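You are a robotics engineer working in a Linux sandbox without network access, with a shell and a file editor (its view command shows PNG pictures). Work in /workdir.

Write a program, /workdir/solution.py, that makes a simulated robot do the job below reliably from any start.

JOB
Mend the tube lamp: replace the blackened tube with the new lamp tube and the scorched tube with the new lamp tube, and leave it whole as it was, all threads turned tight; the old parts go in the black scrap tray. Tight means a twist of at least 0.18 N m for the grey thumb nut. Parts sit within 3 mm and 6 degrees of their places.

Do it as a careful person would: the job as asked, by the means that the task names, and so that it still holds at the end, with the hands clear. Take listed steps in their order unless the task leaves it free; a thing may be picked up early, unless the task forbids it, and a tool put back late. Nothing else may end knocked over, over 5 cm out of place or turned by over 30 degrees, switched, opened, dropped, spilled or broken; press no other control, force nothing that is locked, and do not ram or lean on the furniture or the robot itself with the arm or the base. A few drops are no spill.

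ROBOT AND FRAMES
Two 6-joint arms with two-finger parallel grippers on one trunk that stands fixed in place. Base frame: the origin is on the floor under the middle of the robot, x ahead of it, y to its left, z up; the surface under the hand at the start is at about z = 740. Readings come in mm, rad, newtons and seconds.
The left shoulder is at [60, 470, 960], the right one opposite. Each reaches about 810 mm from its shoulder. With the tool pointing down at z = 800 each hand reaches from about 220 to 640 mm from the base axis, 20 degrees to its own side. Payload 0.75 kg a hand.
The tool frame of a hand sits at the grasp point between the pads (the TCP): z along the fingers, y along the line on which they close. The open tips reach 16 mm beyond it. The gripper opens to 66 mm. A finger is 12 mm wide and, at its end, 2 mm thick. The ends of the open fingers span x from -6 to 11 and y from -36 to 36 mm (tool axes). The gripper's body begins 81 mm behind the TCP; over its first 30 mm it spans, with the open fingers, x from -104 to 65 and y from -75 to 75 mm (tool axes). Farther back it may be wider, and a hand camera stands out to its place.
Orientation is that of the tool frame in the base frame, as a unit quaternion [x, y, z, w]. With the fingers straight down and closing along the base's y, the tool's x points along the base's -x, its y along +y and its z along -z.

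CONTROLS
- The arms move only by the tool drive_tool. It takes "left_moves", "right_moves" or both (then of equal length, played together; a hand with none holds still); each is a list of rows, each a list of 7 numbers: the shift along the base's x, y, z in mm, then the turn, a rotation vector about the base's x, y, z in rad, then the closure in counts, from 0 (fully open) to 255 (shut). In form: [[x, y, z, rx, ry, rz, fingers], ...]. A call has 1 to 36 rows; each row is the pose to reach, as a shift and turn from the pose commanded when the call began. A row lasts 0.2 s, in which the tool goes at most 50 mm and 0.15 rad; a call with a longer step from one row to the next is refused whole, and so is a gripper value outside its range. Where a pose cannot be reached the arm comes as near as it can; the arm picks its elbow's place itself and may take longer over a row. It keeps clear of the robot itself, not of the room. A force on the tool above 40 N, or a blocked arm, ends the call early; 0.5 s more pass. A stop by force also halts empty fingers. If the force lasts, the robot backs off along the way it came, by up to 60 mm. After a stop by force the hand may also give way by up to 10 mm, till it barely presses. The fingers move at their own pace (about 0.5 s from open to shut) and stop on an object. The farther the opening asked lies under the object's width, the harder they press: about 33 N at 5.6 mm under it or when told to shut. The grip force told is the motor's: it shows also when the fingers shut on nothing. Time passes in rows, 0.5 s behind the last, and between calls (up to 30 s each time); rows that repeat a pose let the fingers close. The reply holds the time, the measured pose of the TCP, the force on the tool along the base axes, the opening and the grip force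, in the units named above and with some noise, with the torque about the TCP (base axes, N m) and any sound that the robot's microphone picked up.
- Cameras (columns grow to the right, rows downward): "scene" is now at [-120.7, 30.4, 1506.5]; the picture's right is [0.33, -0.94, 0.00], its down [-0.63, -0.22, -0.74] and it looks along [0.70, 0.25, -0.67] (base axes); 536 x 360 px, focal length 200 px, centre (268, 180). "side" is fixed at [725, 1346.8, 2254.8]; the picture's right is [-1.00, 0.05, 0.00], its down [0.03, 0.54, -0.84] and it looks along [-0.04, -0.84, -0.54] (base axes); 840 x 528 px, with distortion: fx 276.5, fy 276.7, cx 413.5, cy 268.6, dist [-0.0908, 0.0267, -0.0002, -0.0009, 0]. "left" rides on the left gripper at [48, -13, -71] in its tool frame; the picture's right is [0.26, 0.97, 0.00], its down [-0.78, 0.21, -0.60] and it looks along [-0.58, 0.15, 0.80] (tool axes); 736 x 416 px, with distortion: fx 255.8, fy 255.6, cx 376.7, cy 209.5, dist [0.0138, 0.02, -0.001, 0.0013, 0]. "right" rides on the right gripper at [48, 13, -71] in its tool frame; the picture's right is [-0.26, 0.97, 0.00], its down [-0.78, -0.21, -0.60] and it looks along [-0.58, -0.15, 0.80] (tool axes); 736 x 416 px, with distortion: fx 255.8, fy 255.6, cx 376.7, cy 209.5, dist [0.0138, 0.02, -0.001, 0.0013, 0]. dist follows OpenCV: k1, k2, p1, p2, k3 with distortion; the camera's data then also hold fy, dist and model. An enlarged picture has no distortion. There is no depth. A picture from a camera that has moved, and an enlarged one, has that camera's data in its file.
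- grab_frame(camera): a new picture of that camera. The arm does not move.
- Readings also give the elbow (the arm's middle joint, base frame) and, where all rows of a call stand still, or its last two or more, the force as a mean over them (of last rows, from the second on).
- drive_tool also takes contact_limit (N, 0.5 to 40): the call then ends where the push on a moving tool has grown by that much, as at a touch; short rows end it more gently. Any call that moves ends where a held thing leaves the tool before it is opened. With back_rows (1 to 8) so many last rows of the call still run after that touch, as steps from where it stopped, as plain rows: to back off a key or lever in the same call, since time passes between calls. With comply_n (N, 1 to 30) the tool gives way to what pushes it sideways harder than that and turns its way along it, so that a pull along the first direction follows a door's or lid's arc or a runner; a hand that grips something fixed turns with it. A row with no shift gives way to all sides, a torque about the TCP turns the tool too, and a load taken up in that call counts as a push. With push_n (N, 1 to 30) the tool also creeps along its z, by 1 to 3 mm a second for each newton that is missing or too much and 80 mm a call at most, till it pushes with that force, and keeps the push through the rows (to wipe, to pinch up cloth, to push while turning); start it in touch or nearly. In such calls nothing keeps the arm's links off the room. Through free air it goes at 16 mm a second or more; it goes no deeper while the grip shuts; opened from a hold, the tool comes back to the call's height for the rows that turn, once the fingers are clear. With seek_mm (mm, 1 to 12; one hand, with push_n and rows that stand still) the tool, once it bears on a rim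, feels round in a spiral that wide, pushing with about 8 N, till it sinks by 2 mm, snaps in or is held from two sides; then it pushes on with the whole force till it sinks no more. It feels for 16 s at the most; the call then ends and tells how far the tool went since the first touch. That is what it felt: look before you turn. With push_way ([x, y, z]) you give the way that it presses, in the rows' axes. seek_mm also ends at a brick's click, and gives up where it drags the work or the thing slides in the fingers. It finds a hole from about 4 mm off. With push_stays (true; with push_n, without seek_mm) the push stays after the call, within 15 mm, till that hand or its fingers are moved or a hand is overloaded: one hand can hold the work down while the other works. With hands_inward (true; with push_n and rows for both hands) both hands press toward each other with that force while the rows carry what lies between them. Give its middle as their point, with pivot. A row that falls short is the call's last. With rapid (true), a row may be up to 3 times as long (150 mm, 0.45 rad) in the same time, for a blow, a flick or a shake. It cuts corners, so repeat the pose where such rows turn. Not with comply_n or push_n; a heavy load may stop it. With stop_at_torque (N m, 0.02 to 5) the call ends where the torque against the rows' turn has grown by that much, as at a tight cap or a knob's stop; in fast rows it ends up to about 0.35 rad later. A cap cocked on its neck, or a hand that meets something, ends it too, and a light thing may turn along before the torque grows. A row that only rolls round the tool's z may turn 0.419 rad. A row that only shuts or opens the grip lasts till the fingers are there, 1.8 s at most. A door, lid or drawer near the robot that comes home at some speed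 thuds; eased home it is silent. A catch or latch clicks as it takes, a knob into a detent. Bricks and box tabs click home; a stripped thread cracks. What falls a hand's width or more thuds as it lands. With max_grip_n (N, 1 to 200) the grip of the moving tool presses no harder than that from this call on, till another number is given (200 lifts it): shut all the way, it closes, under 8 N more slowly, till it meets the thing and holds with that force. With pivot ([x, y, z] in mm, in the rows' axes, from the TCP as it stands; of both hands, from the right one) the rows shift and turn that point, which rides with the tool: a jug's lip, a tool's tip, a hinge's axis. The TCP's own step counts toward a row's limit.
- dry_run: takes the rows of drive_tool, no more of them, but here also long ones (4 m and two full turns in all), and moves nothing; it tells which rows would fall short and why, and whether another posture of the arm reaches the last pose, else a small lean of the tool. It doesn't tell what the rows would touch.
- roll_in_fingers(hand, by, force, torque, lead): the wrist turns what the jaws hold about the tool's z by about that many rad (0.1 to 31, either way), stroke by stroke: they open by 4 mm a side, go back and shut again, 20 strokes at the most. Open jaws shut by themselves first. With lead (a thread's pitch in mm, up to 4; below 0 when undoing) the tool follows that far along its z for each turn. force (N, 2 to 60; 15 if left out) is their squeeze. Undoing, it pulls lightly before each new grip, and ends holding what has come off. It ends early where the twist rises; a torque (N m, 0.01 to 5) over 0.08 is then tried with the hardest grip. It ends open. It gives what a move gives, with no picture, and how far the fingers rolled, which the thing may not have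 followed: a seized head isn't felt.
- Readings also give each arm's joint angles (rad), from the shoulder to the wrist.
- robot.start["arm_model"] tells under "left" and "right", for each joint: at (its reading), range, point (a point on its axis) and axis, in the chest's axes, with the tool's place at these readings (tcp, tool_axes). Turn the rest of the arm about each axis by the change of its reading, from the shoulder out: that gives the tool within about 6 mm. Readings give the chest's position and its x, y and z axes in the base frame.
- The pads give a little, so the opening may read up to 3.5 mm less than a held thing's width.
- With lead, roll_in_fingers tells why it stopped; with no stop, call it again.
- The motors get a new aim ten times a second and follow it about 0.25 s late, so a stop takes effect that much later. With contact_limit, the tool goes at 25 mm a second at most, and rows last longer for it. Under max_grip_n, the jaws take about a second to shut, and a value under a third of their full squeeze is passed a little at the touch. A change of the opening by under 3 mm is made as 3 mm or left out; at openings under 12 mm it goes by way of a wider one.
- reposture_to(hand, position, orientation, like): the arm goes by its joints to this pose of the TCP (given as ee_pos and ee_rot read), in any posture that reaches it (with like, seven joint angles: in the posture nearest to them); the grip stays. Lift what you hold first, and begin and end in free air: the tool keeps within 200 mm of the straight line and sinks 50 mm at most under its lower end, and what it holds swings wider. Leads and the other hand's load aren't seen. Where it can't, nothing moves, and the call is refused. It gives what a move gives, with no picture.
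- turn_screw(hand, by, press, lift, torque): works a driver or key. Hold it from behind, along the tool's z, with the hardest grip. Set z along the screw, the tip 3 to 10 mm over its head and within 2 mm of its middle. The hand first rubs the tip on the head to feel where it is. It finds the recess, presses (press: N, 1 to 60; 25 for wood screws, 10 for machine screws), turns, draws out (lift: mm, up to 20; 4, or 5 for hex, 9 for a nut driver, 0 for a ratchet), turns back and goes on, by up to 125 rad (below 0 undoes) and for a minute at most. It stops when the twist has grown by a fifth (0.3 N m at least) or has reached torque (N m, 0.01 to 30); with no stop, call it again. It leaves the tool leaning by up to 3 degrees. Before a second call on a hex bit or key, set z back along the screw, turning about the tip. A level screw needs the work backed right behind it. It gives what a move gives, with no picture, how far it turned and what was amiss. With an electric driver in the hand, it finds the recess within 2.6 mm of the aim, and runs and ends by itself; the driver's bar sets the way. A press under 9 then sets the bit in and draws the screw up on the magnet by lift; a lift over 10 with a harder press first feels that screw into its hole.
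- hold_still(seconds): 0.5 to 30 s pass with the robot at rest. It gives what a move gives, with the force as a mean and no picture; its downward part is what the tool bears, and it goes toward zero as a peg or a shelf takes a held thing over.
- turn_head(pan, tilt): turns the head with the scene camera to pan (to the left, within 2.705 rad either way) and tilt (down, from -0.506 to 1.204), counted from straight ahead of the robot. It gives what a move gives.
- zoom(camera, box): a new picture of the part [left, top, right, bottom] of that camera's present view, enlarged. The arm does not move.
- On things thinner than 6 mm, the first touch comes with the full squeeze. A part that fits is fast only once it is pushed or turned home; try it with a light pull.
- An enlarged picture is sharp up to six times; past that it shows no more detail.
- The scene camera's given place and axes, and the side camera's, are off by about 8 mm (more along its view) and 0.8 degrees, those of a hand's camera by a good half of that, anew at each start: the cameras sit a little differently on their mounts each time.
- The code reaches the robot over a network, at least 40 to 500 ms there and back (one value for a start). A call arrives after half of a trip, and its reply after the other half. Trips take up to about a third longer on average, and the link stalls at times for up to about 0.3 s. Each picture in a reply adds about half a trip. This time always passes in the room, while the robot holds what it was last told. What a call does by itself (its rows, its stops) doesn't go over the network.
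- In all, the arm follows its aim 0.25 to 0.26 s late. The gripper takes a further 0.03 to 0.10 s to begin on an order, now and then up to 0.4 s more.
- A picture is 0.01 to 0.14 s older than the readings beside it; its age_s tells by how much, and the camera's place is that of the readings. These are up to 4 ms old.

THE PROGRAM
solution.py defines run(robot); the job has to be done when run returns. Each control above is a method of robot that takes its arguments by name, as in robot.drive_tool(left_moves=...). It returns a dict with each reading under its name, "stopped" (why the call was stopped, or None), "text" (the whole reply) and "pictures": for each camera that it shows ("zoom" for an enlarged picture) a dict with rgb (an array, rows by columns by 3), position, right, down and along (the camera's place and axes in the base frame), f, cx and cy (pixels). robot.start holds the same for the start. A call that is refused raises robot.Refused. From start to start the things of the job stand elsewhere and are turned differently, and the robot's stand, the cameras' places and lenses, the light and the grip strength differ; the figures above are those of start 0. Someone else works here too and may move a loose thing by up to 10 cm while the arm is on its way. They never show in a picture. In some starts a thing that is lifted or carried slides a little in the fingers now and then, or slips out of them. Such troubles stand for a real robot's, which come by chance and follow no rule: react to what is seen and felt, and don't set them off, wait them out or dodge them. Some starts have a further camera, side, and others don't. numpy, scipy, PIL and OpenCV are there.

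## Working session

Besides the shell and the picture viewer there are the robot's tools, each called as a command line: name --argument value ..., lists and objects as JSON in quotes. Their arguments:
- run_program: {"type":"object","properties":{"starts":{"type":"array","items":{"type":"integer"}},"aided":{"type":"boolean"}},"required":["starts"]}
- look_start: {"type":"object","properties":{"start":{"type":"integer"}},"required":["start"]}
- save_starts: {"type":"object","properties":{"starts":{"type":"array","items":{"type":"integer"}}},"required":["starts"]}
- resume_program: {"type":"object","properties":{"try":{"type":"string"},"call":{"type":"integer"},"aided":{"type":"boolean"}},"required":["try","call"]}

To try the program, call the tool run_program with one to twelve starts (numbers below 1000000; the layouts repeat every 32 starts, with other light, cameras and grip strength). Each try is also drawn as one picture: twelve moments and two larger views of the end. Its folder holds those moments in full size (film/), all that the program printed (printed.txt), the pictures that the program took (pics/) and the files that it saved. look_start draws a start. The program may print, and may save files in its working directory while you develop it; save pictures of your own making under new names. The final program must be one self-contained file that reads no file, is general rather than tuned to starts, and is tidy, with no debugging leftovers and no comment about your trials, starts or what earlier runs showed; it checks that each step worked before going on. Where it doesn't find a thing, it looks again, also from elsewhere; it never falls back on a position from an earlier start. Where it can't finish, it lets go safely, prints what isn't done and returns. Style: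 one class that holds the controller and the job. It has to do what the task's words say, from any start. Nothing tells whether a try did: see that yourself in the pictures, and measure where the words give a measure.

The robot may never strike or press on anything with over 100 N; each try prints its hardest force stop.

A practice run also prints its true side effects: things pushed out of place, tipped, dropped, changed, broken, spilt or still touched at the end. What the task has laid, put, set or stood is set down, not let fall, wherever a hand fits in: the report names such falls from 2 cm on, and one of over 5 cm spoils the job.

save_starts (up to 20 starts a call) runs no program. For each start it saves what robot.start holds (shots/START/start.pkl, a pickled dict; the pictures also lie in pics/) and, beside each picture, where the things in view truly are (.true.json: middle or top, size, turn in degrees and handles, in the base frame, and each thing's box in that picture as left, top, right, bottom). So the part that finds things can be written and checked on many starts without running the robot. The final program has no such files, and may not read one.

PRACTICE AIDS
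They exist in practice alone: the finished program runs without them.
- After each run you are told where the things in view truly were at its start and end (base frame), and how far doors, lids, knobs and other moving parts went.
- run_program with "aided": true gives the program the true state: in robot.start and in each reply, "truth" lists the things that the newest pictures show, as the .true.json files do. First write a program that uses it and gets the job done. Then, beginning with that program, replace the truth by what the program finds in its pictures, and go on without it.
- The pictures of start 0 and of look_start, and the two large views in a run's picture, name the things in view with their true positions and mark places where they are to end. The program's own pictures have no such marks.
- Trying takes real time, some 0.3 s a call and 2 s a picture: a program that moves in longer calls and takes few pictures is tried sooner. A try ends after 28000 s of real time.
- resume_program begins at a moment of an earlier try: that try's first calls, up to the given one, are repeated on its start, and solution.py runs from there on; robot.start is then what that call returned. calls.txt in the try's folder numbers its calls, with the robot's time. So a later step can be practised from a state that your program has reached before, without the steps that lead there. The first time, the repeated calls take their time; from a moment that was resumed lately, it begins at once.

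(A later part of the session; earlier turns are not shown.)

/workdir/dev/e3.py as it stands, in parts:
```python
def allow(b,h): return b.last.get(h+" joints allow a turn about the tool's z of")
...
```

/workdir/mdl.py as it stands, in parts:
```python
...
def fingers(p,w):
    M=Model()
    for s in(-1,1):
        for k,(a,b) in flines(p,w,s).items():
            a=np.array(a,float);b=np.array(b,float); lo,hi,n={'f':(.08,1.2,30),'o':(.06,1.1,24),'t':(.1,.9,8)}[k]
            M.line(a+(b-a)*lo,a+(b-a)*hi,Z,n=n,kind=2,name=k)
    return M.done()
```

View /workdir/v/a.png

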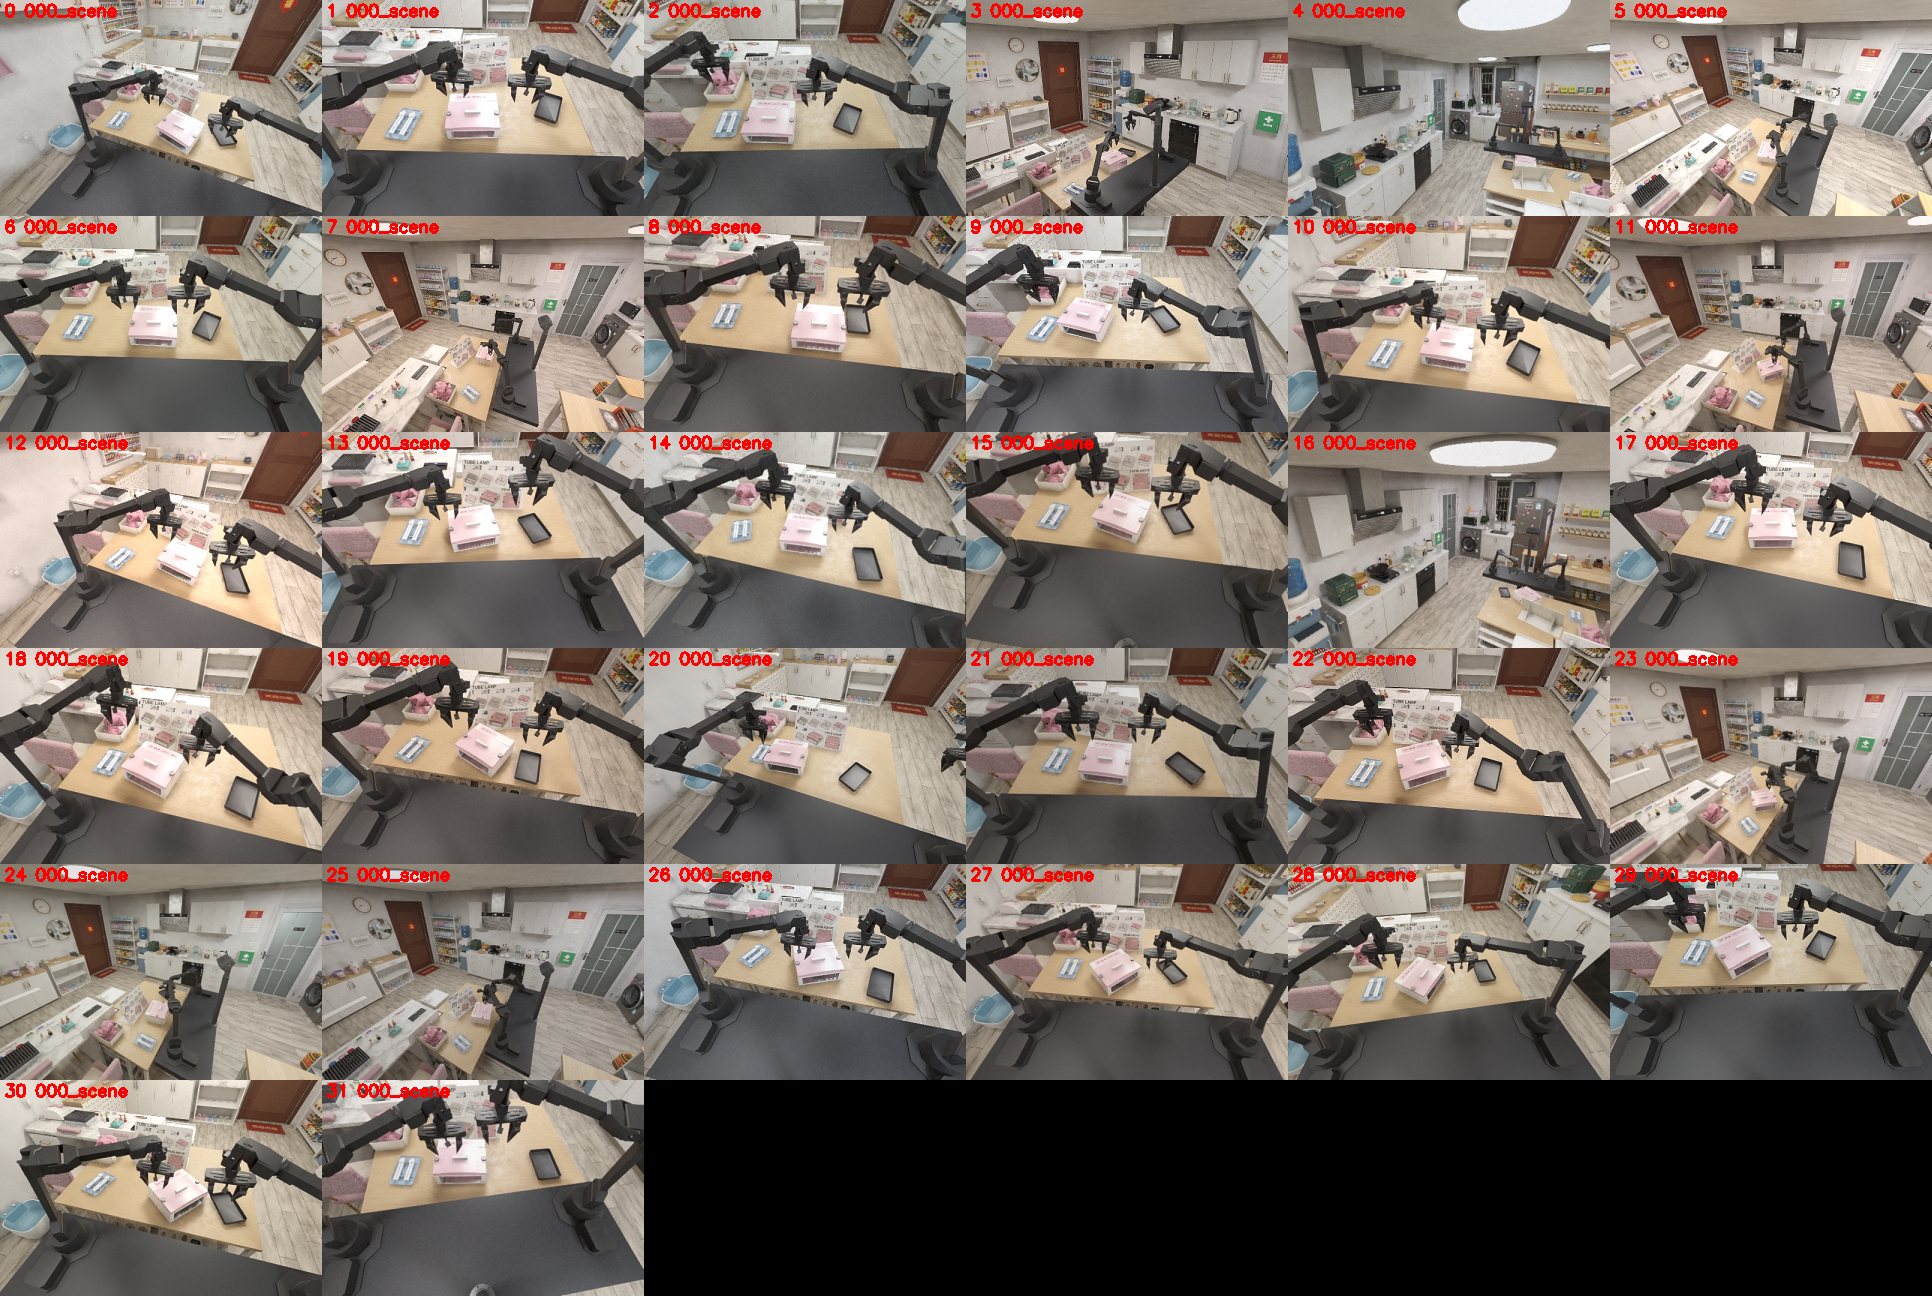

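```bash
mkdir -p /workdir/src && cd /workdir/src && cat > a_geo.py <<'E'
"""Mend the tube lamp. Lengths are in mm, angles in rad unless a name says degrees."""
from types import SimpleNamespace as Record

import cv2
import numpy as np
from scipy.optimize import least_squares
from scipy.spatial.transform import Rotation

X, Y, Z = np.eye(3)
TABLE = 740.0


# ---------------------------------------------------------------- geometry

def shift(x=0.0, y=0.0, z=0.0):
    pose = np.eye(4)
    pose[:3, 3] = x, y, z
    return pose


def rotation(vector):
    pose = np.eye(4)
    pose[:3, :3] = cv2.Rodrigues(np.array(vector, float))[0]
    return pose


def turn(axis, degrees):
    return rotation(axis * np.radians(degrees))


def about(point, pose):
    """The motion `pose`, made about a point."""
    return shift(*point) @ pose @ shift(*-np.asarray(point, float))


def inverse(pose):
    result = np.eye(4)
    result[:3, :3] = pose[:3, :3].T
    result[:3, 3] = -pose[:3, :3].T @ pose[:3, 3]
    return result


def apply(pose, points):
    return np.asarray(points, float) @ pose[:3, :3].T + pose[:3, 3]


def rotvec(pose):
    return Rotation.from_matrix(pose[:3, :3]).as_rotvec()


def difference(goal, pose):
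    """Shift and turn, in the common frame, that lead from pose to goal."""
    return np.r_[goal[:3, 3] - pose[:3, 3], rotvec(goal @ inverse(pose))]


def norm(vector):
    return float(np.linalg.norm(vector))


def unit(vectors):
    return vectors / (np.linalg.norm(vectors, axis=-1, keepdims=True) + 1e-12)


def wrap(degrees):
    return (degrees + 180) % 360 - 180


def yaw_of(pose):
    return np.degrees(np.arctan2(pose[1, 0], pose[0, 0]))


def on_table(x, y, yaw):
    return shift(x, y, TABLE) @ turn(Z, yaw)


def levelled(pose):
    return shift(*pose[:3, 3]) @ turn(Z, yaw_of(pose))


def hand(point, heading, lean=0.0):
    """Tool pose, fingers down; the camera looks, and the fingers lean, toward the heading."""
    return shift(*point) @ turn(Z, heading) @ turn(Y, 180 - lean)


def ease(count):
    return (1 - np.cos(np.pi * np.arange(1, count + 1) / count)) / 2


# ---------------------------------------------------------------- the arms

UPPER, OFFSET, FOREARM, WRIST = 300.0, 59.7, 300.0, 199.7
JOINTS = [0, 1, 3, 4, 5, 6]
JOINT_LOW = np.array([-2.6, -1.4, 0.40, -1.9, 0.25, -2.97])
JOINT_HIGH = np.array([2.6, 1.17, 2.90, 1.9, 2.13, 2.97])


def chain(arm, q):
    """The frames of the six joints and of the tool."""
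    frames = [shift(*arm.shoulder) @ rotation(arm.sign * q[0] * Z)]
    for step, axis, angle in ((shift(), Y, q[1]), (shift(OFFSET, 0, UPPER), Y, q[2]),
                              (shift(z=FOREARM), arm.sign * Z, q[3]), (shift(), Y, q[4]),
                              (shift(), arm.sign * Z, q[5]), (shift(z=WRIST), Z, 0.0)):
        frames.append(frames[-1] @ step @ rotation(axis * angle))
    return frames


def forward(arm, q):
    return chain(arm, q)[-1]


def jacobian(arm, q):
    frames = chain(arm, q)
    roll = arm.sign * Z
    axes = [f[:3, :3] @ a for f, a in zip(frames, (roll, Y, Y, roll, Y, roll))]
    return np.array([np.r_[np.cross(a, frames[-1][:3, 3] - f[:3, 3]), a]
                     for f, a in zip(frames, axes)]).T


def solve(arm, pose):
    """Joint angles for a tool pose; a pose too far away gives a straight elbow."""
    wrist = pose[:3, 3] - WRIST * pose[:3, 2] - arm.shoulder
    azimuth = np.arctan2(wrist[1], wrist[0])
    upper, kink = np.hypot(OFFSET, UPPER), np.arctan2(OFFSET, UPPER)
    elbow = np.arccos(np.clip((wrist @ wrist - upper ** 2 - FOREARM ** 2) / (2 * upper * FOREARM), -1, 1))
    lift = (np.arctan2(np.hypot(*wrist[:2]), wrist[2])
            - np.arctan2(FOREARM * np.sin(elbow), upper + FOREARM * np.cos(elbow)))
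    m = inverse(rotation(azimuth * Z) @ rotation((lift + elbow) * Y)) @ pose
    return np.array([arm.sign * azimuth, lift - kink, elbow + kink, arm.sign * np.arctan2(m[1, 2], m[0, 2]),
                     np.arccos(np.clip(m[2, 2], -1, 1)), arm.sign * np.arctan2(m[2, 1], -m[2, 0])])


def gravity(q):
    """Levers of the arm's own weight at each joint, in m."""
    fore = np.sin(q[1] + q[2])
    grip = fore * np.cos(q[4]) + np.cos(q[1] + q[2]) * np.sin(q[4]) * np.cos(q[3])
    elbow = 0.3 * fore + 0.07 * grip
    return np.array([0, 0.3 * np.sin(q[1]) + 0.06 * np.cos(q[1]) + elbow * 0.7, elbow,
                     0.3 * fore * np.sin(q[4]) * np.sin(q[3]), 0.3 * grip, 0])

E
cat > b_vision.py <<'E'

# ---------------------------------------------------------------- edge models and pictures

def edge(points, along, faces, radius=0.0, kind="edge"):
    """Samples of one edge. kind: edge, seam (a dark line) or outline (of a cylinder)."""
    points = np.array(points, float)
    spread = lambda value: np.broadcast_to(np.array(value, float), points.shape)
    fill = lambda value: np.full(len(points), value)
    return dict(points=points, along=spread(along), face1=spread(faces[0]), face2=spread(faces[-1]),
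                radius=fill(float(radius)), seam=fill(kind == "seam"), outline=fill(kind == "outline"),
                pitch=fill(np.linalg.norm(np.diff(points, axis=0), axis=1).mean()))


def line(start, end, faces, count, **options):
    start, end = np.array(start, float), np.array(end, float)
    steps = (np.arange(count)[:, None] + 0.5) / count
    return edge(start + steps * (end - start), unit(end - start), faces, **options)


def ring(centre, radius, count, faces=(Z,)):
    angles = np.arange(count) * 2 * np.pi / count
    radial = np.c_[np.cos(angles), np.sin(angles), 0 * angles]
    return edge(centre + radius * radial, np.cross(Z, radial), [radial if f is None else f for f in faces])


def model(edges, solids=(), centre=(0, 0, 0)):
    fields = {key: np.concatenate([e[key] for e in edges]) for key in edges[0]}
    return Record(solids=[np.array(s, float) for s in solids], centre=np.array(centre, float), **fields)


def hidden(points, eye, solids):
    sight = eye - points
    sight[abs(sight) < 1e-6] = 1e-6
    length = np.linalg.norm(sight, axis=1)
    result = np.zeros(len(points), bool)
    for low, high in solids:
        a, b = (low + 0.7 - points) / sight, (high - 0.7 - points) / sight
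        enter, leave = np.minimum(a, b).max(1), np.maximum(a, b).min(1)
        result |= (leave > np.maximum(enter, 0)) & (enter < 1) & (leave * length > 1.5)
    return result


def seen_from(shape, eye):
    """The model's edge points as they appear from an eye, and which of them show."""
    sight = unit(eye - shape.points)
    a, b = (sight * shape.face1).sum(1), (sight * shape.face2).sum(1)
    outward = unit(np.cross(sight, shape.along))
    outward *= np.where(((shape.face1 + shape.face2) * outward).sum(1) < 0, -1, 1)[:, None]
    shows = np.where(shape.radius > 0, (np.minimum(a, b) < 0.1) & (np.maximum(a, b) > -0.1),
                     np.maximum(a, b) > 0.08) | shape.outline
    points = shape.points + outward * shape.radius[:, None]
    return points, shows & ~hidden(points, eye, shape.solids)


def make_view(picture, pose):
    image = cv2.GaussianBlur(picture["rgb"].astype(np.float32), (0, 0), 0.8)
    return Record(pose=pose, image=image, size=np.array(image.shape[1::-1]), maps=None,
                  focal=np.array([picture["f"], picture.get("fy", picture["f"])], float),
                  centre=np.array([picture["cx"], picture["cy"]]) - 0.5,
                  lens=np.array(picture.get("dist", np.zeros(5)), float),
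                  blocked=np.zeros(image.shape[:2], np.uint8))


def pixels(view, points):
    local = apply(inverse(view.pose), points)
    depth = np.maximum(local[..., 2], 2.0)
    x, y, k = local[..., 0] / depth, local[..., 1] / depth, view.lens
    r = np.minimum(x * x + y * y, 4)
    scale = 1 + r * (k[0] + r * k[1])
    return np.stack([x * scale + 2 * k[2] * x * y + k[3] * (r + 2 * x * x),
                     y * scale + k[2] * (r + 2 * y * y) + 2 * k[3] * x * y], -1) * view.focal + view.centre


def in_picture(view, spots, margin=4):
    return ((spots > margin) & (spots < view.size - 1 - margin)).all(-1)


def is_clear(view, spots):
    cells = np.clip(spots, 0, view.size - 1).astype(int)
    return in_picture(view, spots) & (view.blocked[cells[..., 1], cells[..., 0]] == 0)


def block(view, points):
    """Mark what the convex hull of the points covers in a view."""
    spots = np.clip(pixels(view, points), -20000, 20000)
    cv2.fillConvexPoly(view.blocked, cv2.convexHull(spots.astype(np.int32)), 1)


def project(view, shape, pose):
    points, shows = seen_from(shape, apply(inverse(pose), view.pose[:3, 3]))
    world = apply(pose, points)
    depth = apply(inverse(view.pose), world)[:, 2]
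    spots = pixels(view, world)
    tangent = pixels(view, world + shape.along @ pose[:3, :3].T) - spots
    length = np.linalg.norm(tangent, axis=1)
    shows &= (depth > 20) & (length * depth > 0.2 * view.focal[0]) & in_picture(view, spots)
    index = np.flatnonzero(shows)
    return Record(index=index, points=points[index], spots=spots[index], seam=shape.seam[index],
                  normal=unit(tangent[index])[:, ::-1] * [-1, 1], clear=is_clear(view, spots[index]),
                  weight=np.minimum(1, length * shape.pitch / 5)[index])


def find_edges(view, samples, reach):
    """The four strongest edges across each sample: their places along its normal, and a belief in each."""
    steps = np.arange(-reach - 2, reach + 3)
    grid = (samples.spots[:, None] + steps[:, None] * samples.normal[:, None]).astype(np.float32)
    side = (samples.normal[:, None, ::-1] * [1, -1]).astype(np.float32)
    profile = sum(cv2.remap(view.image, grid + k * side, None, cv2.INTER_LINEAR, borderMode=cv2.BORDER_REPLICATE)
                  for k in (-3, -1.5, 0, 1.5, 3)) / 5
    blocked = cv2.remap(view.blocked, grid, None, cv2.INTER_NEAREST, borderValue=1)[:, 2:-2]
    grey = np.pad(profile.mean(2), ((0, 0), (1, 1)), "edge")
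    strength = np.where(samples.seam[:, None], np.minimum(grey[:, 4:], grey[:, :-4]) - grey[:, 2:-2],
                        np.linalg.norm(profile[:, 2:] - profile[:, :-2], axis=2) / 2)
    a, b, c = strength[:, :-2], strength[:, 1:-1], strength[:, 2:]
    peaks = np.where((b >= a) & (b > c) & (b > 2) & (blocked == 0), b, 0) * samples.clear[:, None]
    places = steps[2:-2] + 0.5 * (a - c) / np.minimum(a - 2 * b + c, -1e-6)
    best = np.argsort(-peaks, axis=1)[:, :4]
    peaks = np.take_along_axis(peaks, best, 1)
    samples.found = (samples.spots * samples.normal).sum(1)[:, None] + np.take_along_axis(places, best, 1)
    samples.belief = peaks / (peaks + 5)


def track(views, shape, guess, doubt, reaches=(14, 7, 4, 3)):
    """Fit a model's pose to the edges in the views. doubt: mm and degrees along the model's axes."""
    prior = np.diag(1 / np.r_[doubt[:3], np.radians(doubt[3:])] ** 2)
    x, pose = np.zeros(6), guess
    for reach in reaches:
        used = [(view, project(view, shape, pose)) for view in views]
        used = [(view, s) for view, s in used if s.clear.sum() > 3]
        if not used:
            return Record(pose=guess, score=0.0, share=0.0, support=0.0, used=[], spread=np.array(doubt))
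        for view, s in used:
            find_edges(view, s, reach)
        for blur in np.geomspace(reach * 0.6, max(reach * 0.22, 0.7), 5):
            matrix, pull = prior.copy(), -prior @ x
            for view, s in used:
                probes = s.points + np.vstack([np.zeros(3), 0.1 * np.eye(3)])[:, None]
                across = (pixels(view, apply(pose, probes)) * s.normal).sum(2)
                slope = (across[1:] - across[0]).T / 0.1
                s.rows = np.c_[slope, np.cross(s.points - shape.centre, slope)]
                s.miss = s.found - across[0][:, None]
                match = s.belief * np.exp(-0.5 * (s.miss / blur) ** 2)
                s.match = match / (match.sum(1)[:, None] + 0.15)
                weight = 0.3 * s.weight / blur ** 2
                matrix += s.rows.T @ (s.rows * (weight * s.match.sum(1))[:, None])
                pull += s.rows.T @ (weight * (s.match * s.miss).sum(1))
            x = x + np.linalg.solve(matrix, pull)
            pose = guess @ about(shape.centre, shift(*x[:3]) @ rotation(x[3:]))
    weight = np.concatenate([s.weight * s.clear for _, s in used])
    match = np.concatenate([s.match.max(1) for _, s in used])
    support = weight @ (match > 0.5)
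    return Record(pose=pose, score=weight @ (1.5 * match - 0.5) - 0.5 * x @ prior @ x, used=used,
                  share=support / weight.sum(), support=support,
                  spread=np.sqrt(np.diag(np.linalg.inv(matrix))) * [1, 1, 1, 57.3, 57.3, 57.3])


def edge_maps(image, blocked, blur):
    """For eight directions, how much of an edge with that normal lies near each pixel."""
    gx, gy = cv2.Sobel(image, -1, 1, 0) / 8, cv2.Sobel(image, -1, 0, 1) / 8
    total = np.sqrt((gx ** 2 + gy ** 2).sum(2))
    maps = []
    for angle in np.arange(8) * np.pi / 8:
        part = np.linalg.norm(gx * np.float32(np.cos(angle)) + gy * np.float32(np.sin(angle)), axis=2)
        part = np.where((part > 0.93 * total) & (blocked == 0), part / (part + 6), 0).astype(np.float32)
        maps.append(cv2.GaussianBlur(cv2.dilate(part, np.ones((3, 3))), (0, 0), blur))
    return np.array(maps)


def direction_bins(normals):
    return np.round(np.arctan2(normals[:, 1], normals[:, 0]) / np.pi * 8).astype(int) % 8


def peaks_of(score, count, apart=9):
    rows, columns = np.nonzero(score == cv2.dilate(score, np.ones((apart, apart))))
    order = np.argsort(-score[rows, columns])[:count]
    return list(zip(rows[order], columns[order]))


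def locate(view, shape, guess, doubt, reach=30):
    """Like track, but first slides the model over the picture by up to `reach` pixels."""
    if view.maps is None:
        view.maps = np.pad(edge_maps(view.image, view.blocked, 2), ((0, 0), (100, 100), (100, 100)))
    starts = [guess]
    depth = apply(inverse(view.pose) @ guess, shape.centre)[2]
    for nearer in (0, -1, 1):
        base = shift(*unit(apply(guess, shape.centre) - view.pose[:3, 3]) * nearer * min(doubt[:3])) @ guess
        s = project(view, shape, base)
        score = np.zeros((2 * reach + 1, 2 * reach + 1), np.float32)
        for (u, v), k, weight in zip(s.spots.astype(int) + 100, direction_bins(s.normal), s.weight):
            score += weight * view.maps[k, v - reach:v + reach + 1, u - reach:u + reach + 1]
        for v, u in peaks_of(score, 3):
            slide = np.array([u - reach, v - reach, 0]) * depth / view.focal[0]
            starts.append(shift(*view.pose[:3, :3] @ slide) @ base)
    best = max((track([view], shape, start, doubt, (8, 4, 3)) for start in starts), key=lambda fit: fit.score)
    return max(best, track([view], shape, best.pose, doubt), key=lambda fit: fit.score)


def top_view(view, height, low, high, cell):
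    """The view laid on a level plane: the picture, and where it shows nothing."""
    xs, ys = np.meshgrid(np.arange(low[0], high[0], cell), np.arange(low[1], high[1], cell))
    points = np.dstack([xs, ys, np.full(xs.shape, height)])
    spots = pixels(view, points)
    steep = unit(view.pose[:3, 3] - points)[..., 2] > 0.5
    shown = is_clear(view, spots) & steep & (apply(inverse(view.pose), points)[..., 2] > 20)
    return cv2.remap(view.image, spots.astype(np.float32), None, cv2.INTER_LINEAR), (~shown).astype(np.uint8)


def search(view, shape, low, high, yaws, cell=2.0, count=4, blur=1.5):
    """Places where a model might stand on the table, from a view laid on the plane of its top."""
    level = shape.centre[2]
    points, shows = seen_from(shape, shape.centre + 2000 * Z)
    shows &= (abs(points[:, 2] - level) < 10) & (abs(shape.along[:, 2]) < 0.5)
    margin = int(np.linalg.norm(points[shows, :2], axis=1).max() / cell) + 2
    image, blind = top_view(view, TABLE + level, np.array(low) - margin * cell, np.array(high) + margin * cell, cell)
    blind = cv2.dilate(blind, np.ones((3, 3)))
    maps = np.where(blind, np.float32(0.08), edge_maps(image, blind, blur))
    height, width = np.array(blind.shape) - 2 * margin
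    scores = np.zeros((len(yaws), height, width), np.float32)
    for score, yaw in zip(scores, yaws):
        spots = np.round(apply(turn(Z, yaw), points[shows])[:, :2] / cell).astype(int) + margin
        bins = direction_bins(apply(turn(Z, yaw + 90), shape.along[shows]))
        for (u, v), k, pitch in zip(spots, bins, shape.pitch[shows]):
            score += np.float32(pitch) * maps[k, v:v + height, u:u + width]
    return [on_table(low[0] + u * cell, low[1] + v * cell, yaws[scores[:, v, u].argmax()])
            for v, u in peaks_of(scores.max(0), count, 5)]

E
cat > c_models.py <<'E'

# ---------------------------------------------------------------- the things

SIDES = (-1, 1)
STUD_X, FLANGE, STUD_TOP = 122.0, 108.0, 119.0
NUT_RADIUS, NUT_HEIGHT = 12.6, 14.0
P = dict(hw=132.3, hd=84, fx=110.3, arch=7.8, lip=88.5, hx=39.8, hy=9, hz=134, hr=3, rz=108.5, ry=149.8, rx=131.3,
         lx=100.4, l0=96.6, l1=141.9)


def finger_model(width):
    edges = []
    for s in SIDES:
        inner = width / 2
        edges += [line([-1.4, s * (inner + 0.4), 12], [-21.6, s * (inner + 5.9), -44], [Z], 30, kind="outline"),
                  line([10, s * (inner + 2.8), 14.2], [16.4, s * (inner + 16), -17], [Z], 24, kind="outline"),
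                  line([1.4, s * inner, 15.95], [8.2, s * inner, 15.95], [Z], 8, kind="outline")]
    return model(edges)


def finger_hulls(width):
    inner = width / 2
    corners = np.array([[-1, inner - 1, 17], [10.5, inner - 1, 17], [10.5, inner + 3, 17], [24, inner + 28, -40],
                        [30, inner + 30, -62], [-29, inner + 6, -58], [-29, inner + 30, -58]])
    return [corners * [1, s, 1] for s in SIDES]


def hood_edges(p=P):
    g = Record(**p)
    across = np.linspace(-0.97, 0.97, 40)
    edges = []
    for s in SIDES:
        edges += [line([s * g.hw, -g.hd, FLANGE], [s * g.hw, g.hd, FLANGE], [Z, s * X], 30),
                  line([s * g.hw, -g.hd, g.lip], [s * g.hw, g.hd, g.lip], [s * X], 20),
                  line([s * g.fx, -g.hd, FLANGE], [s * g.fx, g.hd, FLANGE], [Z], 24, kind="seam"),
                  line([-g.hx + 3, s * (g.hy - g.hr), g.hz - g.hr], [g.hx - 3, s * (g.hy - g.hr), g.hz - g.hr], [Z, s * Y], 14, radius=g.hr),
                  line([s * (g.hx - g.hr), -g.hy + 2, g.hz - g.hr], [s * (g.hx - g.hr), g.hy - 2, g.hz - g.hr], [Z, s * X], 4, radius=g.hr),
                  edge(np.c_[across * g.fx, 0 * across + s * g.hd, FLANGE + g.arch * (1 - across ** 2)], X, [Z, s * Y]),
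                  line([-g.hw, s * g.hd, g.lip], [g.hw, s * g.hd, g.lip], [s * Y], 40)]
        edges += [line([s * g.fx, t * g.hd, FLANGE], [s * g.hw, t * g.hd, FLANGE], [Z, t * Y], 5) for t in SIDES]
    solids = [([-g.hw, -g.hd, g.lip], [g.hw, g.hd, FLANGE]), ([-g.hx, -g.hy, 110], [g.hx, g.hy, g.hz - 1]),
              ([-70, -g.hd, 100], [70, g.hd, FLANGE + 0.7 * g.arch])]
    return edges, solids


def rear_edges(p=P):
    g = Record(**p)
    edges = [line([-g.rx + 3, g.ry - 2, g.rz - 2], [g.rx - 3, g.ry - 2, g.rz - 2], [Z, Y], 40, radius=2)]
    edges += [line([-g.lx, y, g.rz], [g.lx, y, g.rz], [Z], 30) for y in (g.l0, g.l1)]
    for s in SIDES:
        edges += [line([s * (g.rx - 2), g.hd + 3, g.rz - 2], [s * (g.rx - 2), g.ry - 3, g.rz - 2], [Z, s * X], 12, radius=2),
                  line([s * g.lx, g.l0, g.rz], [s * g.lx, g.l1, g.rz], [Z], 8)]
    return edges, [([-g.rx, g.hd - 1, 0], [g.rx, g.ry, g.rz])]


def closed_lamp(p=P):
    (hood, hood_solids), (rear, rear_solids) = hood_edges(p), rear_edges(p)
    return model(hood + rear, hood_solids + rear_solids, (0, 0, FLANGE))


def nut_model(p=P):
    return model([ring(NUT_HEIGHT * Z, NUT_RADIUS, 32)], centre=(0, 0, NUT_HEIGHT))

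E
cat > d_ctl.py <<'E'

# ---------------------------------------------------------------- the controller and the job

CAMERA = {"left": ([48.4, -12.8, -71], [0.259, 0.966, 0], [-0.579, 0.155, 0.8]),
          "right": ([48.4, 12.8, -71], [-0.259, 0.966, 0], [-0.579, -0.155, 0.8])}
FREE = (10, 10, 10, 3, 3, 3)
OPEN = 66.0


class Mender:
    def __init__(self, robot):
        self.robot = robot
        self.reading = robot.start
        self.left, self.right = self.make_arm("left", -1), self.make_arm("right", 1)
        self.arms = [self.left, self.right]

    def make_arm(self, name, sign):
        arm = Record(name=name, sign=sign, shoulder=np.array([60.0, -470.0 * sign, 960.0]), opening=OPEN,
                     offsets=np.zeros(6), way=np.zeros(6), bias=np.zeros((2, 6)))
        picture = self.robot.start["pictures"][name]
        camera = shift(*picture["position"])
        camera[:3, :3] = Rotation.from_matrix(np.c_[picture["right"], picture["down"], picture["along"]]).as_matrix()
        arm.camera = inverse(self.read_pose(arm)) @ camera
        arm.command = self.joints(arm)
        return arm

    # ---- readings

    def call(self, control, **arguments):
        self.reading = getattr(self.robot, control)(**arguments)
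        return self.reading

    def read_pose(self, arm):
        pose = shift(*self.reading[arm.name + "_ee_pos"])
        pose[:3, :3] = Rotation.from_quat(self.reading[arm.name + "_ee_rot"]).as_matrix()
        return pose

    def joints(self, arm):
        return np.array(self.reading[arm.name + "_joint angles"])[JOINTS]

    def width(self, arm):
        return self.reading[arm.name + "_gripper_width"]

    def tool(self, arm):
        """The tool's true pose, as far as the joints' offsets are known."""
        return forward(arm, self.joints(arm) + arm.offsets)

    def margin(self, arm, pose):
        """How far, in rad, the nearest joint stays from its limit at a pose."""
        q = solve(arm, pose) - arm.offsets
        return min((q - JOINT_LOW).min(), (JOINT_HIGH - q).min())

    # ---- motion

    def lag(self, arm, q, way):
        """How far each joint comes to rest from its command after moving the given way."""
        load = gravity(q)
        sag = load * [0, 0.052, 0.033, 0, 0, 0]
        friction = np.array([0.003, 0.002, 0.003, 0.005, 0.005, 0.005]) + abs(load) * [0, 0.034, 0.02, 0, 0, 0]
        return sag - way * friction + np.where(way > 0, arm.bias[1], arm.bias[0])

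    def commands(self, arm, path):
        """Joint commands that lead the joints along a path in spite of sag and friction."""
        anchor = self.joints(arm)
        lag = anchor - arm.command
        arm.driven = np.zeros(6, bool)
        result = []
        for q in path:
            moved = abs(q - anchor) > 0.0012
            arm.way = np.where(moved, np.sign(q - anchor), arm.way)
            arm.driven |= moved
            lag = np.where(moved, self.lag(arm, q, arm.way), lag)
            anchor = np.where(moved, q, anchor)
            result.append(q - lag)
        return result

    def send(self, arm, commands, openings=None, **options):
        openings = [arm.opening] * len(commands) if openings is None else openings
        rows = []
        last = arm.command
        for q, opening in zip(commands, openings):
            step = difference(forward(arm, q), forward(arm, last))
            parts = int(max(norm(step[:3]) / 45, norm(step[3:]) / (0.42 if options.get("rapid") else 0.14))) + 1
            rows += [(last + (q - last) * (k + 1) / parts, opening) for k in range(parts)]
            last = q
        for first in range(0, len(rows), 36):
            origin, moves, spin = forward(arm, arm.command), [], np.zeros(3)
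            for q, opening in rows[first:first + 36]:
                step = difference(forward(arm, q), origin)
                if norm(step[3:]) > 1 and step[3:] @ spin < 0:
                    step[3:] -= 2 * np.pi * unit(step[3:])
                spin = step[3:]
                moves.append([*map(float, step), float(np.clip(255 * (1 - opening / OPEN), 0, 255))])
            reply = self.call("drive_tool", **{arm.name + "_moves": moves}, **options)
            arm.command, arm.opening = q, opening
            if reply["stopped"]:
                print("STOP", reply["stopped"])
                arm.command = self.joints(arm) - self.lag(arm, self.joints(arm), arm.way)
                return False
        return True

    def route(self, arm, start, goal, speed, spin):
        """Joint angles along a straight line, with the wrist turning the way that its limits allow."""
        q0, q1 = start + arm.offsets, solve(arm, goal)
        origin = forward(arm, q0)[:3, 3]
        count = int(np.ceil(5 * max(norm(goal[:3, 3] - origin) / speed, abs(q1 - q0)[[0, 3, 5]].max() / spin,
                                    norm(difference(goal, forward(arm, q0))[3:]) / spin))) + 2
        path = []
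        for share in ease(count):
            pose = forward(arm, q0 + share * (q1 - q0))
            pose[:3, 3] = origin + share * (goal[:3, 3] - origin)
            path.append(solve(arm, pose) - arm.offsets)
        return path

    def move(self, arm, *goals, speed=140, spin=0.45, free=True, **options):
        path = [self.joints(arm)]
        for goal in goals:
            path += self.route(arm, path[-1], goal, speed, spin)
        done = self.send(arm, self.commands(arm, path[1:]), **options)
        self.note(arm, path[-1], free)
        if done and free:
            error = np.clip(self.joints(arm) - path[-1], -0.012, 0.012)
            for k, way in enumerate(SIDES):
                arm.bias[k] += 0.35 * error * (arm.driven & (arm.way == way))
        return done

    def note(self, *a):
        pass

    def settle(self, arm, goal, within=0.8, tries=4):
        for _ in range(tries):
            error = difference(goal, self.tool(arm))
            if norm(error[:3]) < within and norm(error[3:]) < 0.012:
                break
            self.move(arm, goal, speed=30)

    def jump(self, arm, goal):
        """Go by the joints through free air; this also makes the command known."""
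        q = solve(arm, goal) - arm.offsets
        command = self.commands(arm, [q])[0]
        pose = forward(arm, command)
        self.call("reposture_to", hand=arm.name, position=pose[:3, 3].tolist(),
                  orientation=Rotation.from_matrix(pose[:3, :3]).as_quat().tolist(),
                  like=np.insert(command, 2, 0).tolist())
        arm.command = command
        self.note(arm, q, "jump")

    def grip(self, arm, opening, force=None):
        options = {} if force is None else {"max_grip_n": force}
        self.send(arm, [arm.command] * 2, [opening] * 2, **options)
        return self.width(arm)

    def park(self, arm):
        self.jump(arm, hand([290, -560 * arm.sign, 1060], 0))

    # ---- seeing

    def look(self, arm, box=None, masked=True):
        if box is None:
            picture = self.robot.grab_frame(camera=arm.name)["pictures"][arm.name]
        else:
            picture = self.robot.zoom(camera=arm.name, box=box)["pictures"]["zoom"]
        tool = self.tool(arm)
        view = make_view(picture, tool @ arm.camera)
        view.arm, view.q, view.tool, view.picture, view.width = arm, self.joints(arm), tool, picture, self.width(arm)
        if masked:
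            self.mask_fingers(view)
        return view

    def mask_fingers(self, view):
        for hull in finger_hulls(view.width):
            block(view, apply(view.tool, hull))

    def look_at(self, arm, points):
        """An enlarged picture round the points."""
        view = make_view(self.robot.start["pictures"][arm.name], self.tool(arm) @ arm.camera)
        spots = pixels(view, points)
        half = min(max(((spots.max(0) - spots.min(0)) / view.size).max(), 0.2), 1) * view.size / 2
        middle = np.clip((spots.max(0) + spots.min(0)) / 2, half, view.size - half)
        return self.look(arm, [int(round(v)) for v in (*(middle - half), *(middle + half))])

    def calibrate_camera(self, arm, views):
        """Find how the camera sits on the hand from the edges of the open fingers."""
        shape = finger_model(views[0].width)
        for view in views:
            view.pose = arm.camera
        starts = [locate(view, shape, np.eye(4), (4, 4, 4, 0.6, 0.6, 0.6), 25).pose for view in views]
        fit = max((track(views, shape, start, (4, 4, 4, 0.5, 0.5, 0.5), (6, 4, 3)) for start in starts),
                  key=lambda f: f.score)
        arm.camera = inverse(fit.pose) @ arm.camera
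        print(arm.name, "camera", arm.camera[:3, 3], fit.share)
        for view in views:
            view.pose, view.maps = view.tool @ arm.camera, None
            self.mask_fingers(view)

    def calibrate_joints(self, fixes):
        """Fit the joints' offsets and the lamp's place to sightings of the lamp."""
        def residuals(x):
            lamp, offsets = on_table(*x[12:]), {"left": x[:6], "right": x[6:12]}
            rows = [x[:12] / 0.06]
            for arm, q, relative in fixes:
                error = difference(lamp @ shift(z=FLANGE), forward(arm, q + offsets[arm.name]) @ relative @ shift(z=FLANGE))
                rows.append(np.r_[error[:3] / 1.5, error[3:] / 0.005])
            return np.concatenate(rows)
        start = np.r_[self.left.offsets, self.right.offsets, self.lamp[:2, 3], yaw_of(self.lamp)]
        x = least_squares(residuals, least_squares(residuals, start, loss="soft_l1").x, loss="cauchy", f_scale=2).x
        self.left.offsets, self.right.offsets, self.lamp = x[:6], x[6:12], on_table(*x[12:])
        return residuals(x)[12:].reshape(-1, 6)

    def viewpoints(self, arm, target, count, distances, floor):
        """Well spread tool poses from which the camera sees a point clear of the fingers."""
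        random = np.random.default_rng(0)
        sight = unit(np.array([-0.3, -0.13 * arm.sign, 0.93]))
        poses = []
        for _ in range(1500):
            pose = hand([0, 0, 0], random.uniform(-150, 150), random.uniform(-25, 25)) @ turn(X, random.uniform(-15, 15))
            pose[:3, 3] = target - apply(pose, arm.camera[:3, 3] + random.uniform(*distances) * sight)
            if pose[2, 3] > floor and pose[0, 3] > 200 and self.margin(arm, pose) > 0.08:
                poses.append(pose)
        angles = np.array([solve(arm, pose) for pose in poses]) * [2, 2, 1.5, 1, 1, 0.5]
        chosen = [int(np.linalg.norm(angles - angles.mean(0), axis=1).argmin())]
        while len(chosen) < min(count, len(poses)):
            chosen.append(int(np.linalg.norm(angles[:, None] - angles[chosen], axis=2).min(1).argmax()))
        return [poses[k] for k in sorted(chosen, key=lambda k: angles[k, 5])]

    def survey(self):
        self.overview = []
        for arm in self.arms:
            self.park(arm)
        for arm in self.arms:
            views = []
            for x, y, heading, lean in ((300, 560, 0, -15), (430, 560, 0, -5), (440, 250, 0, -5), (300, 150, 0, -15)):
                self.jump(arm, hand([x, -y * arm.sign, 1090], heading, lean))
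                views.append(self.look(arm, masked=False))
            self.park(arm)
            self.calibrate_camera(arm, views)
            self.overview += views
        shape = closed_lamp()
        fits = []
        for view in self.overview[2:4] + self.overview[6:]:
            for guess in search(view, shape, (280, -200), (620, 480), np.arange(-170, -9, 4.0), cell=4.0, count=2):
                fits.append((locate(view, shape, guess, (15, 15, 15, 4, 4, 4), 12), view))
        fit, view = max(fits, key=lambda f: f[0].score)
        print([(round(f.score), round(f.share, 2)) for f, v in fits])
        self.lamp = on_table(*fit.pose[:2, 3], yaw_of(fit.pose))
        fixes = [(v.arm, v.q, inverse(v.tool) @ f.pose) for f, v in fits
                 if f.share > 0.65 and f.score > 0.5 * fit.score and norm(f.pose[:3, 3] - fit.pose[:3, 3]) < 90]
        for arm in self.arms:
            self.calibrate_joints(fixes)
            for pose in self.viewpoints(arm, apply(self.lamp, [0, 20, FLANGE]), 7, (170, 300), 930):
                self.jump(arm, pose)
                view = self.look(arm)
                fit = locate(view, shape, self.lamp, FREE, 45)
                if fit.share > 0.6 and fit.support > 60:
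                    fixes.append((arm, view.q, inverse(view.tool) @ fit.pose))
                    res = self.calibrate_joints(fixes)
                self.debug("cal", view, shape, fit)
            self.park(arm)
        print(np.degrees(self.left.offsets), np.degrees(self.right.offsets), self.lamp[:2, 3], yaw_of(self.lamp), len(fixes), np.median(abs(res), 0) * 1.48)
        for view in self.overview:
            view.tool = forward(view.arm, view.q + view.arm.offsets)
            view.pose = view.tool @ view.arm.camera

    def debug(self, *a):
        pass
E
cd .. && cat > dev/devlib.py <<'E'

# ---- dev only
import pickle, time
np.set_printoptions(precision=2, suppress=True, linewidth=170)
def draw(view, items, sc=1):
    im = cv2.resize(cv2.cvtColor(view.picture['rgb'], cv2.COLOR_RGB2BGR), None, fx=sc, fy=sc, interpolation=cv2.INTER_CUBIC)
    for shape, pose in items:
        s = project(view, shape, pose)
        if not len(s.index): continue
        find_edges(view, s, 3); miss = abs(s.found - (s.spots * s.normal).sum(1)[:, None]); good = ((miss < 1.3) & (s.belief > 0)).any(1)
        for p, g, c in zip(s.spots, good, s.clear):
            if c: cv2.circle(im, tuple(np.int32(((p + .5) * sc - .5) * 16)), 13, (0, 170, 0) if g else (0, 0, 255), -1, cv2.LINE_AA, 4)
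    return im
class Dev(Mender):
    def __init__(s, robot):
        s.moves = []; s.views = []; s.ncall = 0; s.tag = ''; s.truth = robot.start.get('truth')
        super().__init__(robot)
    def call(s, c, **k):
        s.ncall += 1
        r = super().call(c, **k)
        return r
    def look(s, arm, box=None, masked=True):
        s.ncall += 1
        v = super().look(arm, box, masked)
        v.n = s.ncall
        s.views.append(dict(n=s.ncall, tag=s.tag, arm=arm.name, q=v.q, offsets=arm.offsets.copy(), camera=arm.camera.copy(), width=v.width, picture=v.picture, box=box, lamp=getattr(s, 'lamp', None), items=[]))
        return v
    def note(s, arm, goal, free):
        r = s.reading
        s.moves.append(dict(n=s.ncall, arm=arm.name, q=s.joints(arm), goal=goal, cmd=arm.command.copy(), way=arm.way.copy(), driven=arm.driven.copy(), free=free, F=r[arm.name + '_wrist_force'], T=r[arm.name + '_torque'], tag=s.tag, bias=arm.bias.copy()))
    def debug(s, tag, view, shape, fit):
        print(f'  [{view.n}] {tag} share {fit.share:.2f} sup {fit.support:.0f} at', fit.pose[:3, 3], np.degrees(rotvec(inverse(levelled(fit.pose)) @ fit.pose))[:2], f'{yaw_of(fit.pose):.1f}')
        for d in s.views:
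            if d['n'] == view.n: d['items'].append((tag, inverse(view.pose) @ fit.pose))
        cv2.imwrite(f'd{view.n:04d}_{tag}.jpg', draw(view, [(shape, fit.pose)]))
    def show(s, arm, tag='', frame=np.eye(4)):
        r = s.reading; T = inverse(frame) @ s.tool(arm); h = arm.name
        print(f"[{s.ncall}] {tag} t={r['time_s']:.0f} p={T[:3,3]} z={T[:3,2]} F={r[h+'_wrist_force']} T={r[h+'_torque']} w={r[h+'_gripper_width']} f={r[h+'_finger_force']}")
    def checkpoint(s, name):
        st = {k: v for k, v in s.__dict__.items() if k not in ('robot', 'reading', 'views', 'moves', 'overview', 'truth')}
        pickle.dump(st, open(f'state_{name}.pkl', 'wb')); print('CHECKPOINT', name, s.ncall, s.reading['time_s'])
    def dump(s):
        pickle.dump(dict(views=s.views, moves=s.moves), open('log.pkl', 'wb'))
E
cat > dev/x1.py <<'E'
def run(robot):
    m = Dev(robot)
    try:
        m.survey(); m.checkpoint('survey')
        rng = np.random.default_rng(0)
        for arm in m.arms:
            for k in range(5):
                while True:
                    T = hand([rng.uniform(280, 520), -arm.sign * rng.uniform(0, 600), rng.uniform(920, 960)], rng.uniform(-90, 90), rng.uniform(-10, 25))
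                    if m.margin(arm, T) > .1: break
                m.tag = 'long'; m.move(arm, T)
                out = [difference(m.tool(arm), T)[:3]]
                for j in range(4):
                    T = shift(*rng.normal(size=3) * (3 if j < 2 else 12)) @ T
                    m.tag = 'short'; m.move(arm, T, speed=30); out.append(difference(m.tool(arm), T)[:3])
                m.tag = 'fix'; m.move(arm, T, speed=30); out.append(difference(m.tool(arm), T)[:3])
                print(arm.name, np.linalg.norm(out, axis=1))
            m.park(arm)
    finally: m.dump()
E
cat > mk.sh <<'E'
#!/bin/bash
# usage: mk.sh dev/xN.py  -> solution.py with dev tail
cat src/[a-y]_*.py dev/devlib.py "$@" > solution.py; cat src/[a-y]_*.py dev/devlib.py > lib.py; python3 -m py_compile solution.py
E
chmod +x mk.sh; ./mk.sh dev/x1.py; cat > /tmp/c.py <<'E'
from lib import *
S=pickle.load(open('shots/1/start.pkl','rb'))
m=Dev(Record(start=S))
for a in m.arms:
    print(difference(m.tool(a),m.read_pose(a)), solve(a,m.tool(a))-m.joints(a)); print(a.camera)
    for x, y, heading, lean in ((300, 560, 0, -15), (430, 560, 0, -5), (440, 250, 0, -5), (300, 150, 0, -15),(290,560,0,0)): print(m.margin(a,hand([x,-y*a.sign,1090],heading,lean)))
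    t=time.time(); print(len(m.viewpoints(a,np.array([400,360,848.]),7,(170,300),930)),time.time()-t)
E
PYTHONPATH=. python3 /tmp/c.py
```

```text
Traceback (most recent call last):
  File "/tmp/c.py", line 1, in <module>
    from lib import *
  File "/workdir/lib.py", line 4, in <module>
    import cv2
ModuleNotFoundError: No module named 'cv2'
```

```bash
cd /workdir && echo $PYTHONPATH; cat > py <<'E'
#!/bin/bash
PYTHONPATH=/workdir:$PYTHONPATH exec python3 "$@"
E
chmod +x py; ./py /tmp/c.py
```

```text
[-0.23 -0.31  0.3  -0.    0.   -0.  ] [ 0. -0.  0.  0. -0.  0.]
[[  0.26  -0.78  -0.58  48.26]
 [  0.97   0.21   0.15 -12.89]
 [ -0.    -0.6    0.8  -71.21]
 [  0.     0.     0.     1.  ]]
0.252556010883086
0.34048606809198967
0.24838823036549584
0.22162246830058052
0.46501002798083046
7 0.20551514625549316
[ 0.04  0.32 -0.04  0.    0.   -0.  ] [ 0.  0.  0. -0. -0.  0.]
[[ -0.26  -0.78  -0.58  49.09]
 [  0.97  -0.21  -0.15  12.99]
 [  0.    -0.6    0.8  -70.44]
 [  0.     0.     0.     1.  ]]
0.252556010883086
0.34048606809198967
0.24838823036549584
0.22162246830058052
0.46501002798083046Traceback (most recent call last):
  File "/tmp/c.py", line 7, in <module>
    t=time.time(); print(len(m.viewpoints(a,np.array([400,360,848.]),7,(170,300),930)),time.time()-t)
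                             ~~~~~~~~~~~~^^^^^^^^^^^^^^^^^^^^^^^^^^^^^^^^^^^^^^^^^^^^
  File "/workdir/lib.py", line 648, in viewpoints
    angles = np.array([solve(arm, pose) for pose in poses]) * [2, 2, 1.5, 1, 1, 0.5]
             ~~~~~~~~~~~~~~~~~~~~~~~~~~~~~~~~~~~~~~~~~~~~~~~^~~~~~~~~~~~~~~~~~~~~~~~
ValueError: operands could not be broadcast together with shapes (0,) (6,) 
```

```bash
cd /workdir && cat > rep.py <<'E'
def rep(f,a,b,n=1):
    s=open(f).read(); assert s.count(a)>=1,('missing',a[:60]); assert n==0 or s.count(a)==n,('count',s.count(a),a[:60]); open(f,'w').write(s.replace(a,b))
def meth(f,name,new):
    """replace def name (method or function) by new text"""
    import re
    s=open(f).read(); m=re.search(r'^( *)def '+name+r'\(',s,re.M); assert m,name
    ind=len(m.group(1)); e=re.search(r'\n+(?= {0,%d}\S)|\Z'%ind,s[m.end():]); 
    open(f,'w').write(s[:m.start()]+new.strip('\n')+s[m.end()+e.start():]+('' if e.group(0) else '\n'))
E
cat > /tmp/e.py <<'E'
from rep import *
f='src/d_ctl.py'
meth(f,'joints','''
    def joints(self, arm):
        """The joints' readings, made finer with the TCP's."""
        q = np.array(self.reading[arm.name + "_joint angles"])[JOINTS]
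        slope = jacobian(arm, q)[:3]
        rest = self.reading[arm.name + "_ee_pos"] - forward(arm, q)[:3, 3]
        return q + slope.T @ np.linalg.solve(slope @ slope.T + 4e4 * np.eye(3), rest)
''')
meth(f,'viewpoints','''
    def viewpoints(self, arm, target, count, distances, floor):
        """Well spread tool poses from which the camera sees a point from above, clear of the fingers."""
        random = np.random.default_rng(0)
        sight = unit(np.array([-0.3, -0.13 * arm.sign, 0.93]))
        across = unit(np.cross(target - arm.shoulder, Z))
        poses = []
        for lean in (20, 35, 50, 65):
            for _ in range(600):
                pose = (turn(across, random.uniform(-10, lean)) @ turn(np.cross(across, Z), random.uniform(-15, 15))
                        @ hand([0, 0, 0], random.uniform(-160, 160)))
                line_of_sight = pose[:3, :3] @ sight
                pose[:3, 3] = target - random.uniform(*distances) * line_of_sight - apply(pose, arm.camera[:3, 3])
                if line_of_sight[2] < -0.55 and pose[2, 3] > floor and pose[0, 3] > 200 and self.margin(arm, pose) > 0.08:
                    poses.append(pose)
            if len(poses) > 80:
                break
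        if not poses:
            return []
        angles = np.array([solve(arm, pose) for pose in poses]) * [2, 2, 1.5, 1, 1, 0.5]
        chosen = [int(np.linalg.norm(angles - angles.mean(0), axis=1).argmin())]
        while len(chosen) < min(count, len(poses)):
            chosen.append(int(np.linalg.norm(angles[:, None] - angles[chosen], axis=2).min(1).argmax()))
        return [poses[k] for k in sorted(chosen, key=lambda k: angles[k, 5])]
''')
E
./py /tmp/e.py; ./mk.sh dev/x1.py; ./py /tmp/c.py | grep -v '^0\.'
```

```text
[-0.03 -0.06  0.04  0.    0.   -0.  ] [-0.  0.  0. -0.  0. -0.]
[[  0.26  -0.78  -0.58  48.26]
 [  0.97   0.21   0.15 -12.89]
 [ -0.    -0.6    0.8  -71.21]
 [  0.     0.     0.     1.  ]]
7 0.10963129997253418
[ 0.03  0.09 -0.02  0.    0.   -0.  ] [ 0. -0. -0.  0.  0.  0.]
[[ -0.26  -0.78  -0.58  49.09]
 [  0.97  -0.21  -0.15  12.99]
 [  0.    -0.6    0.8  -70.44]
 [  0.     0.     0.     1.  ]]
7 0.3054533004760742
```

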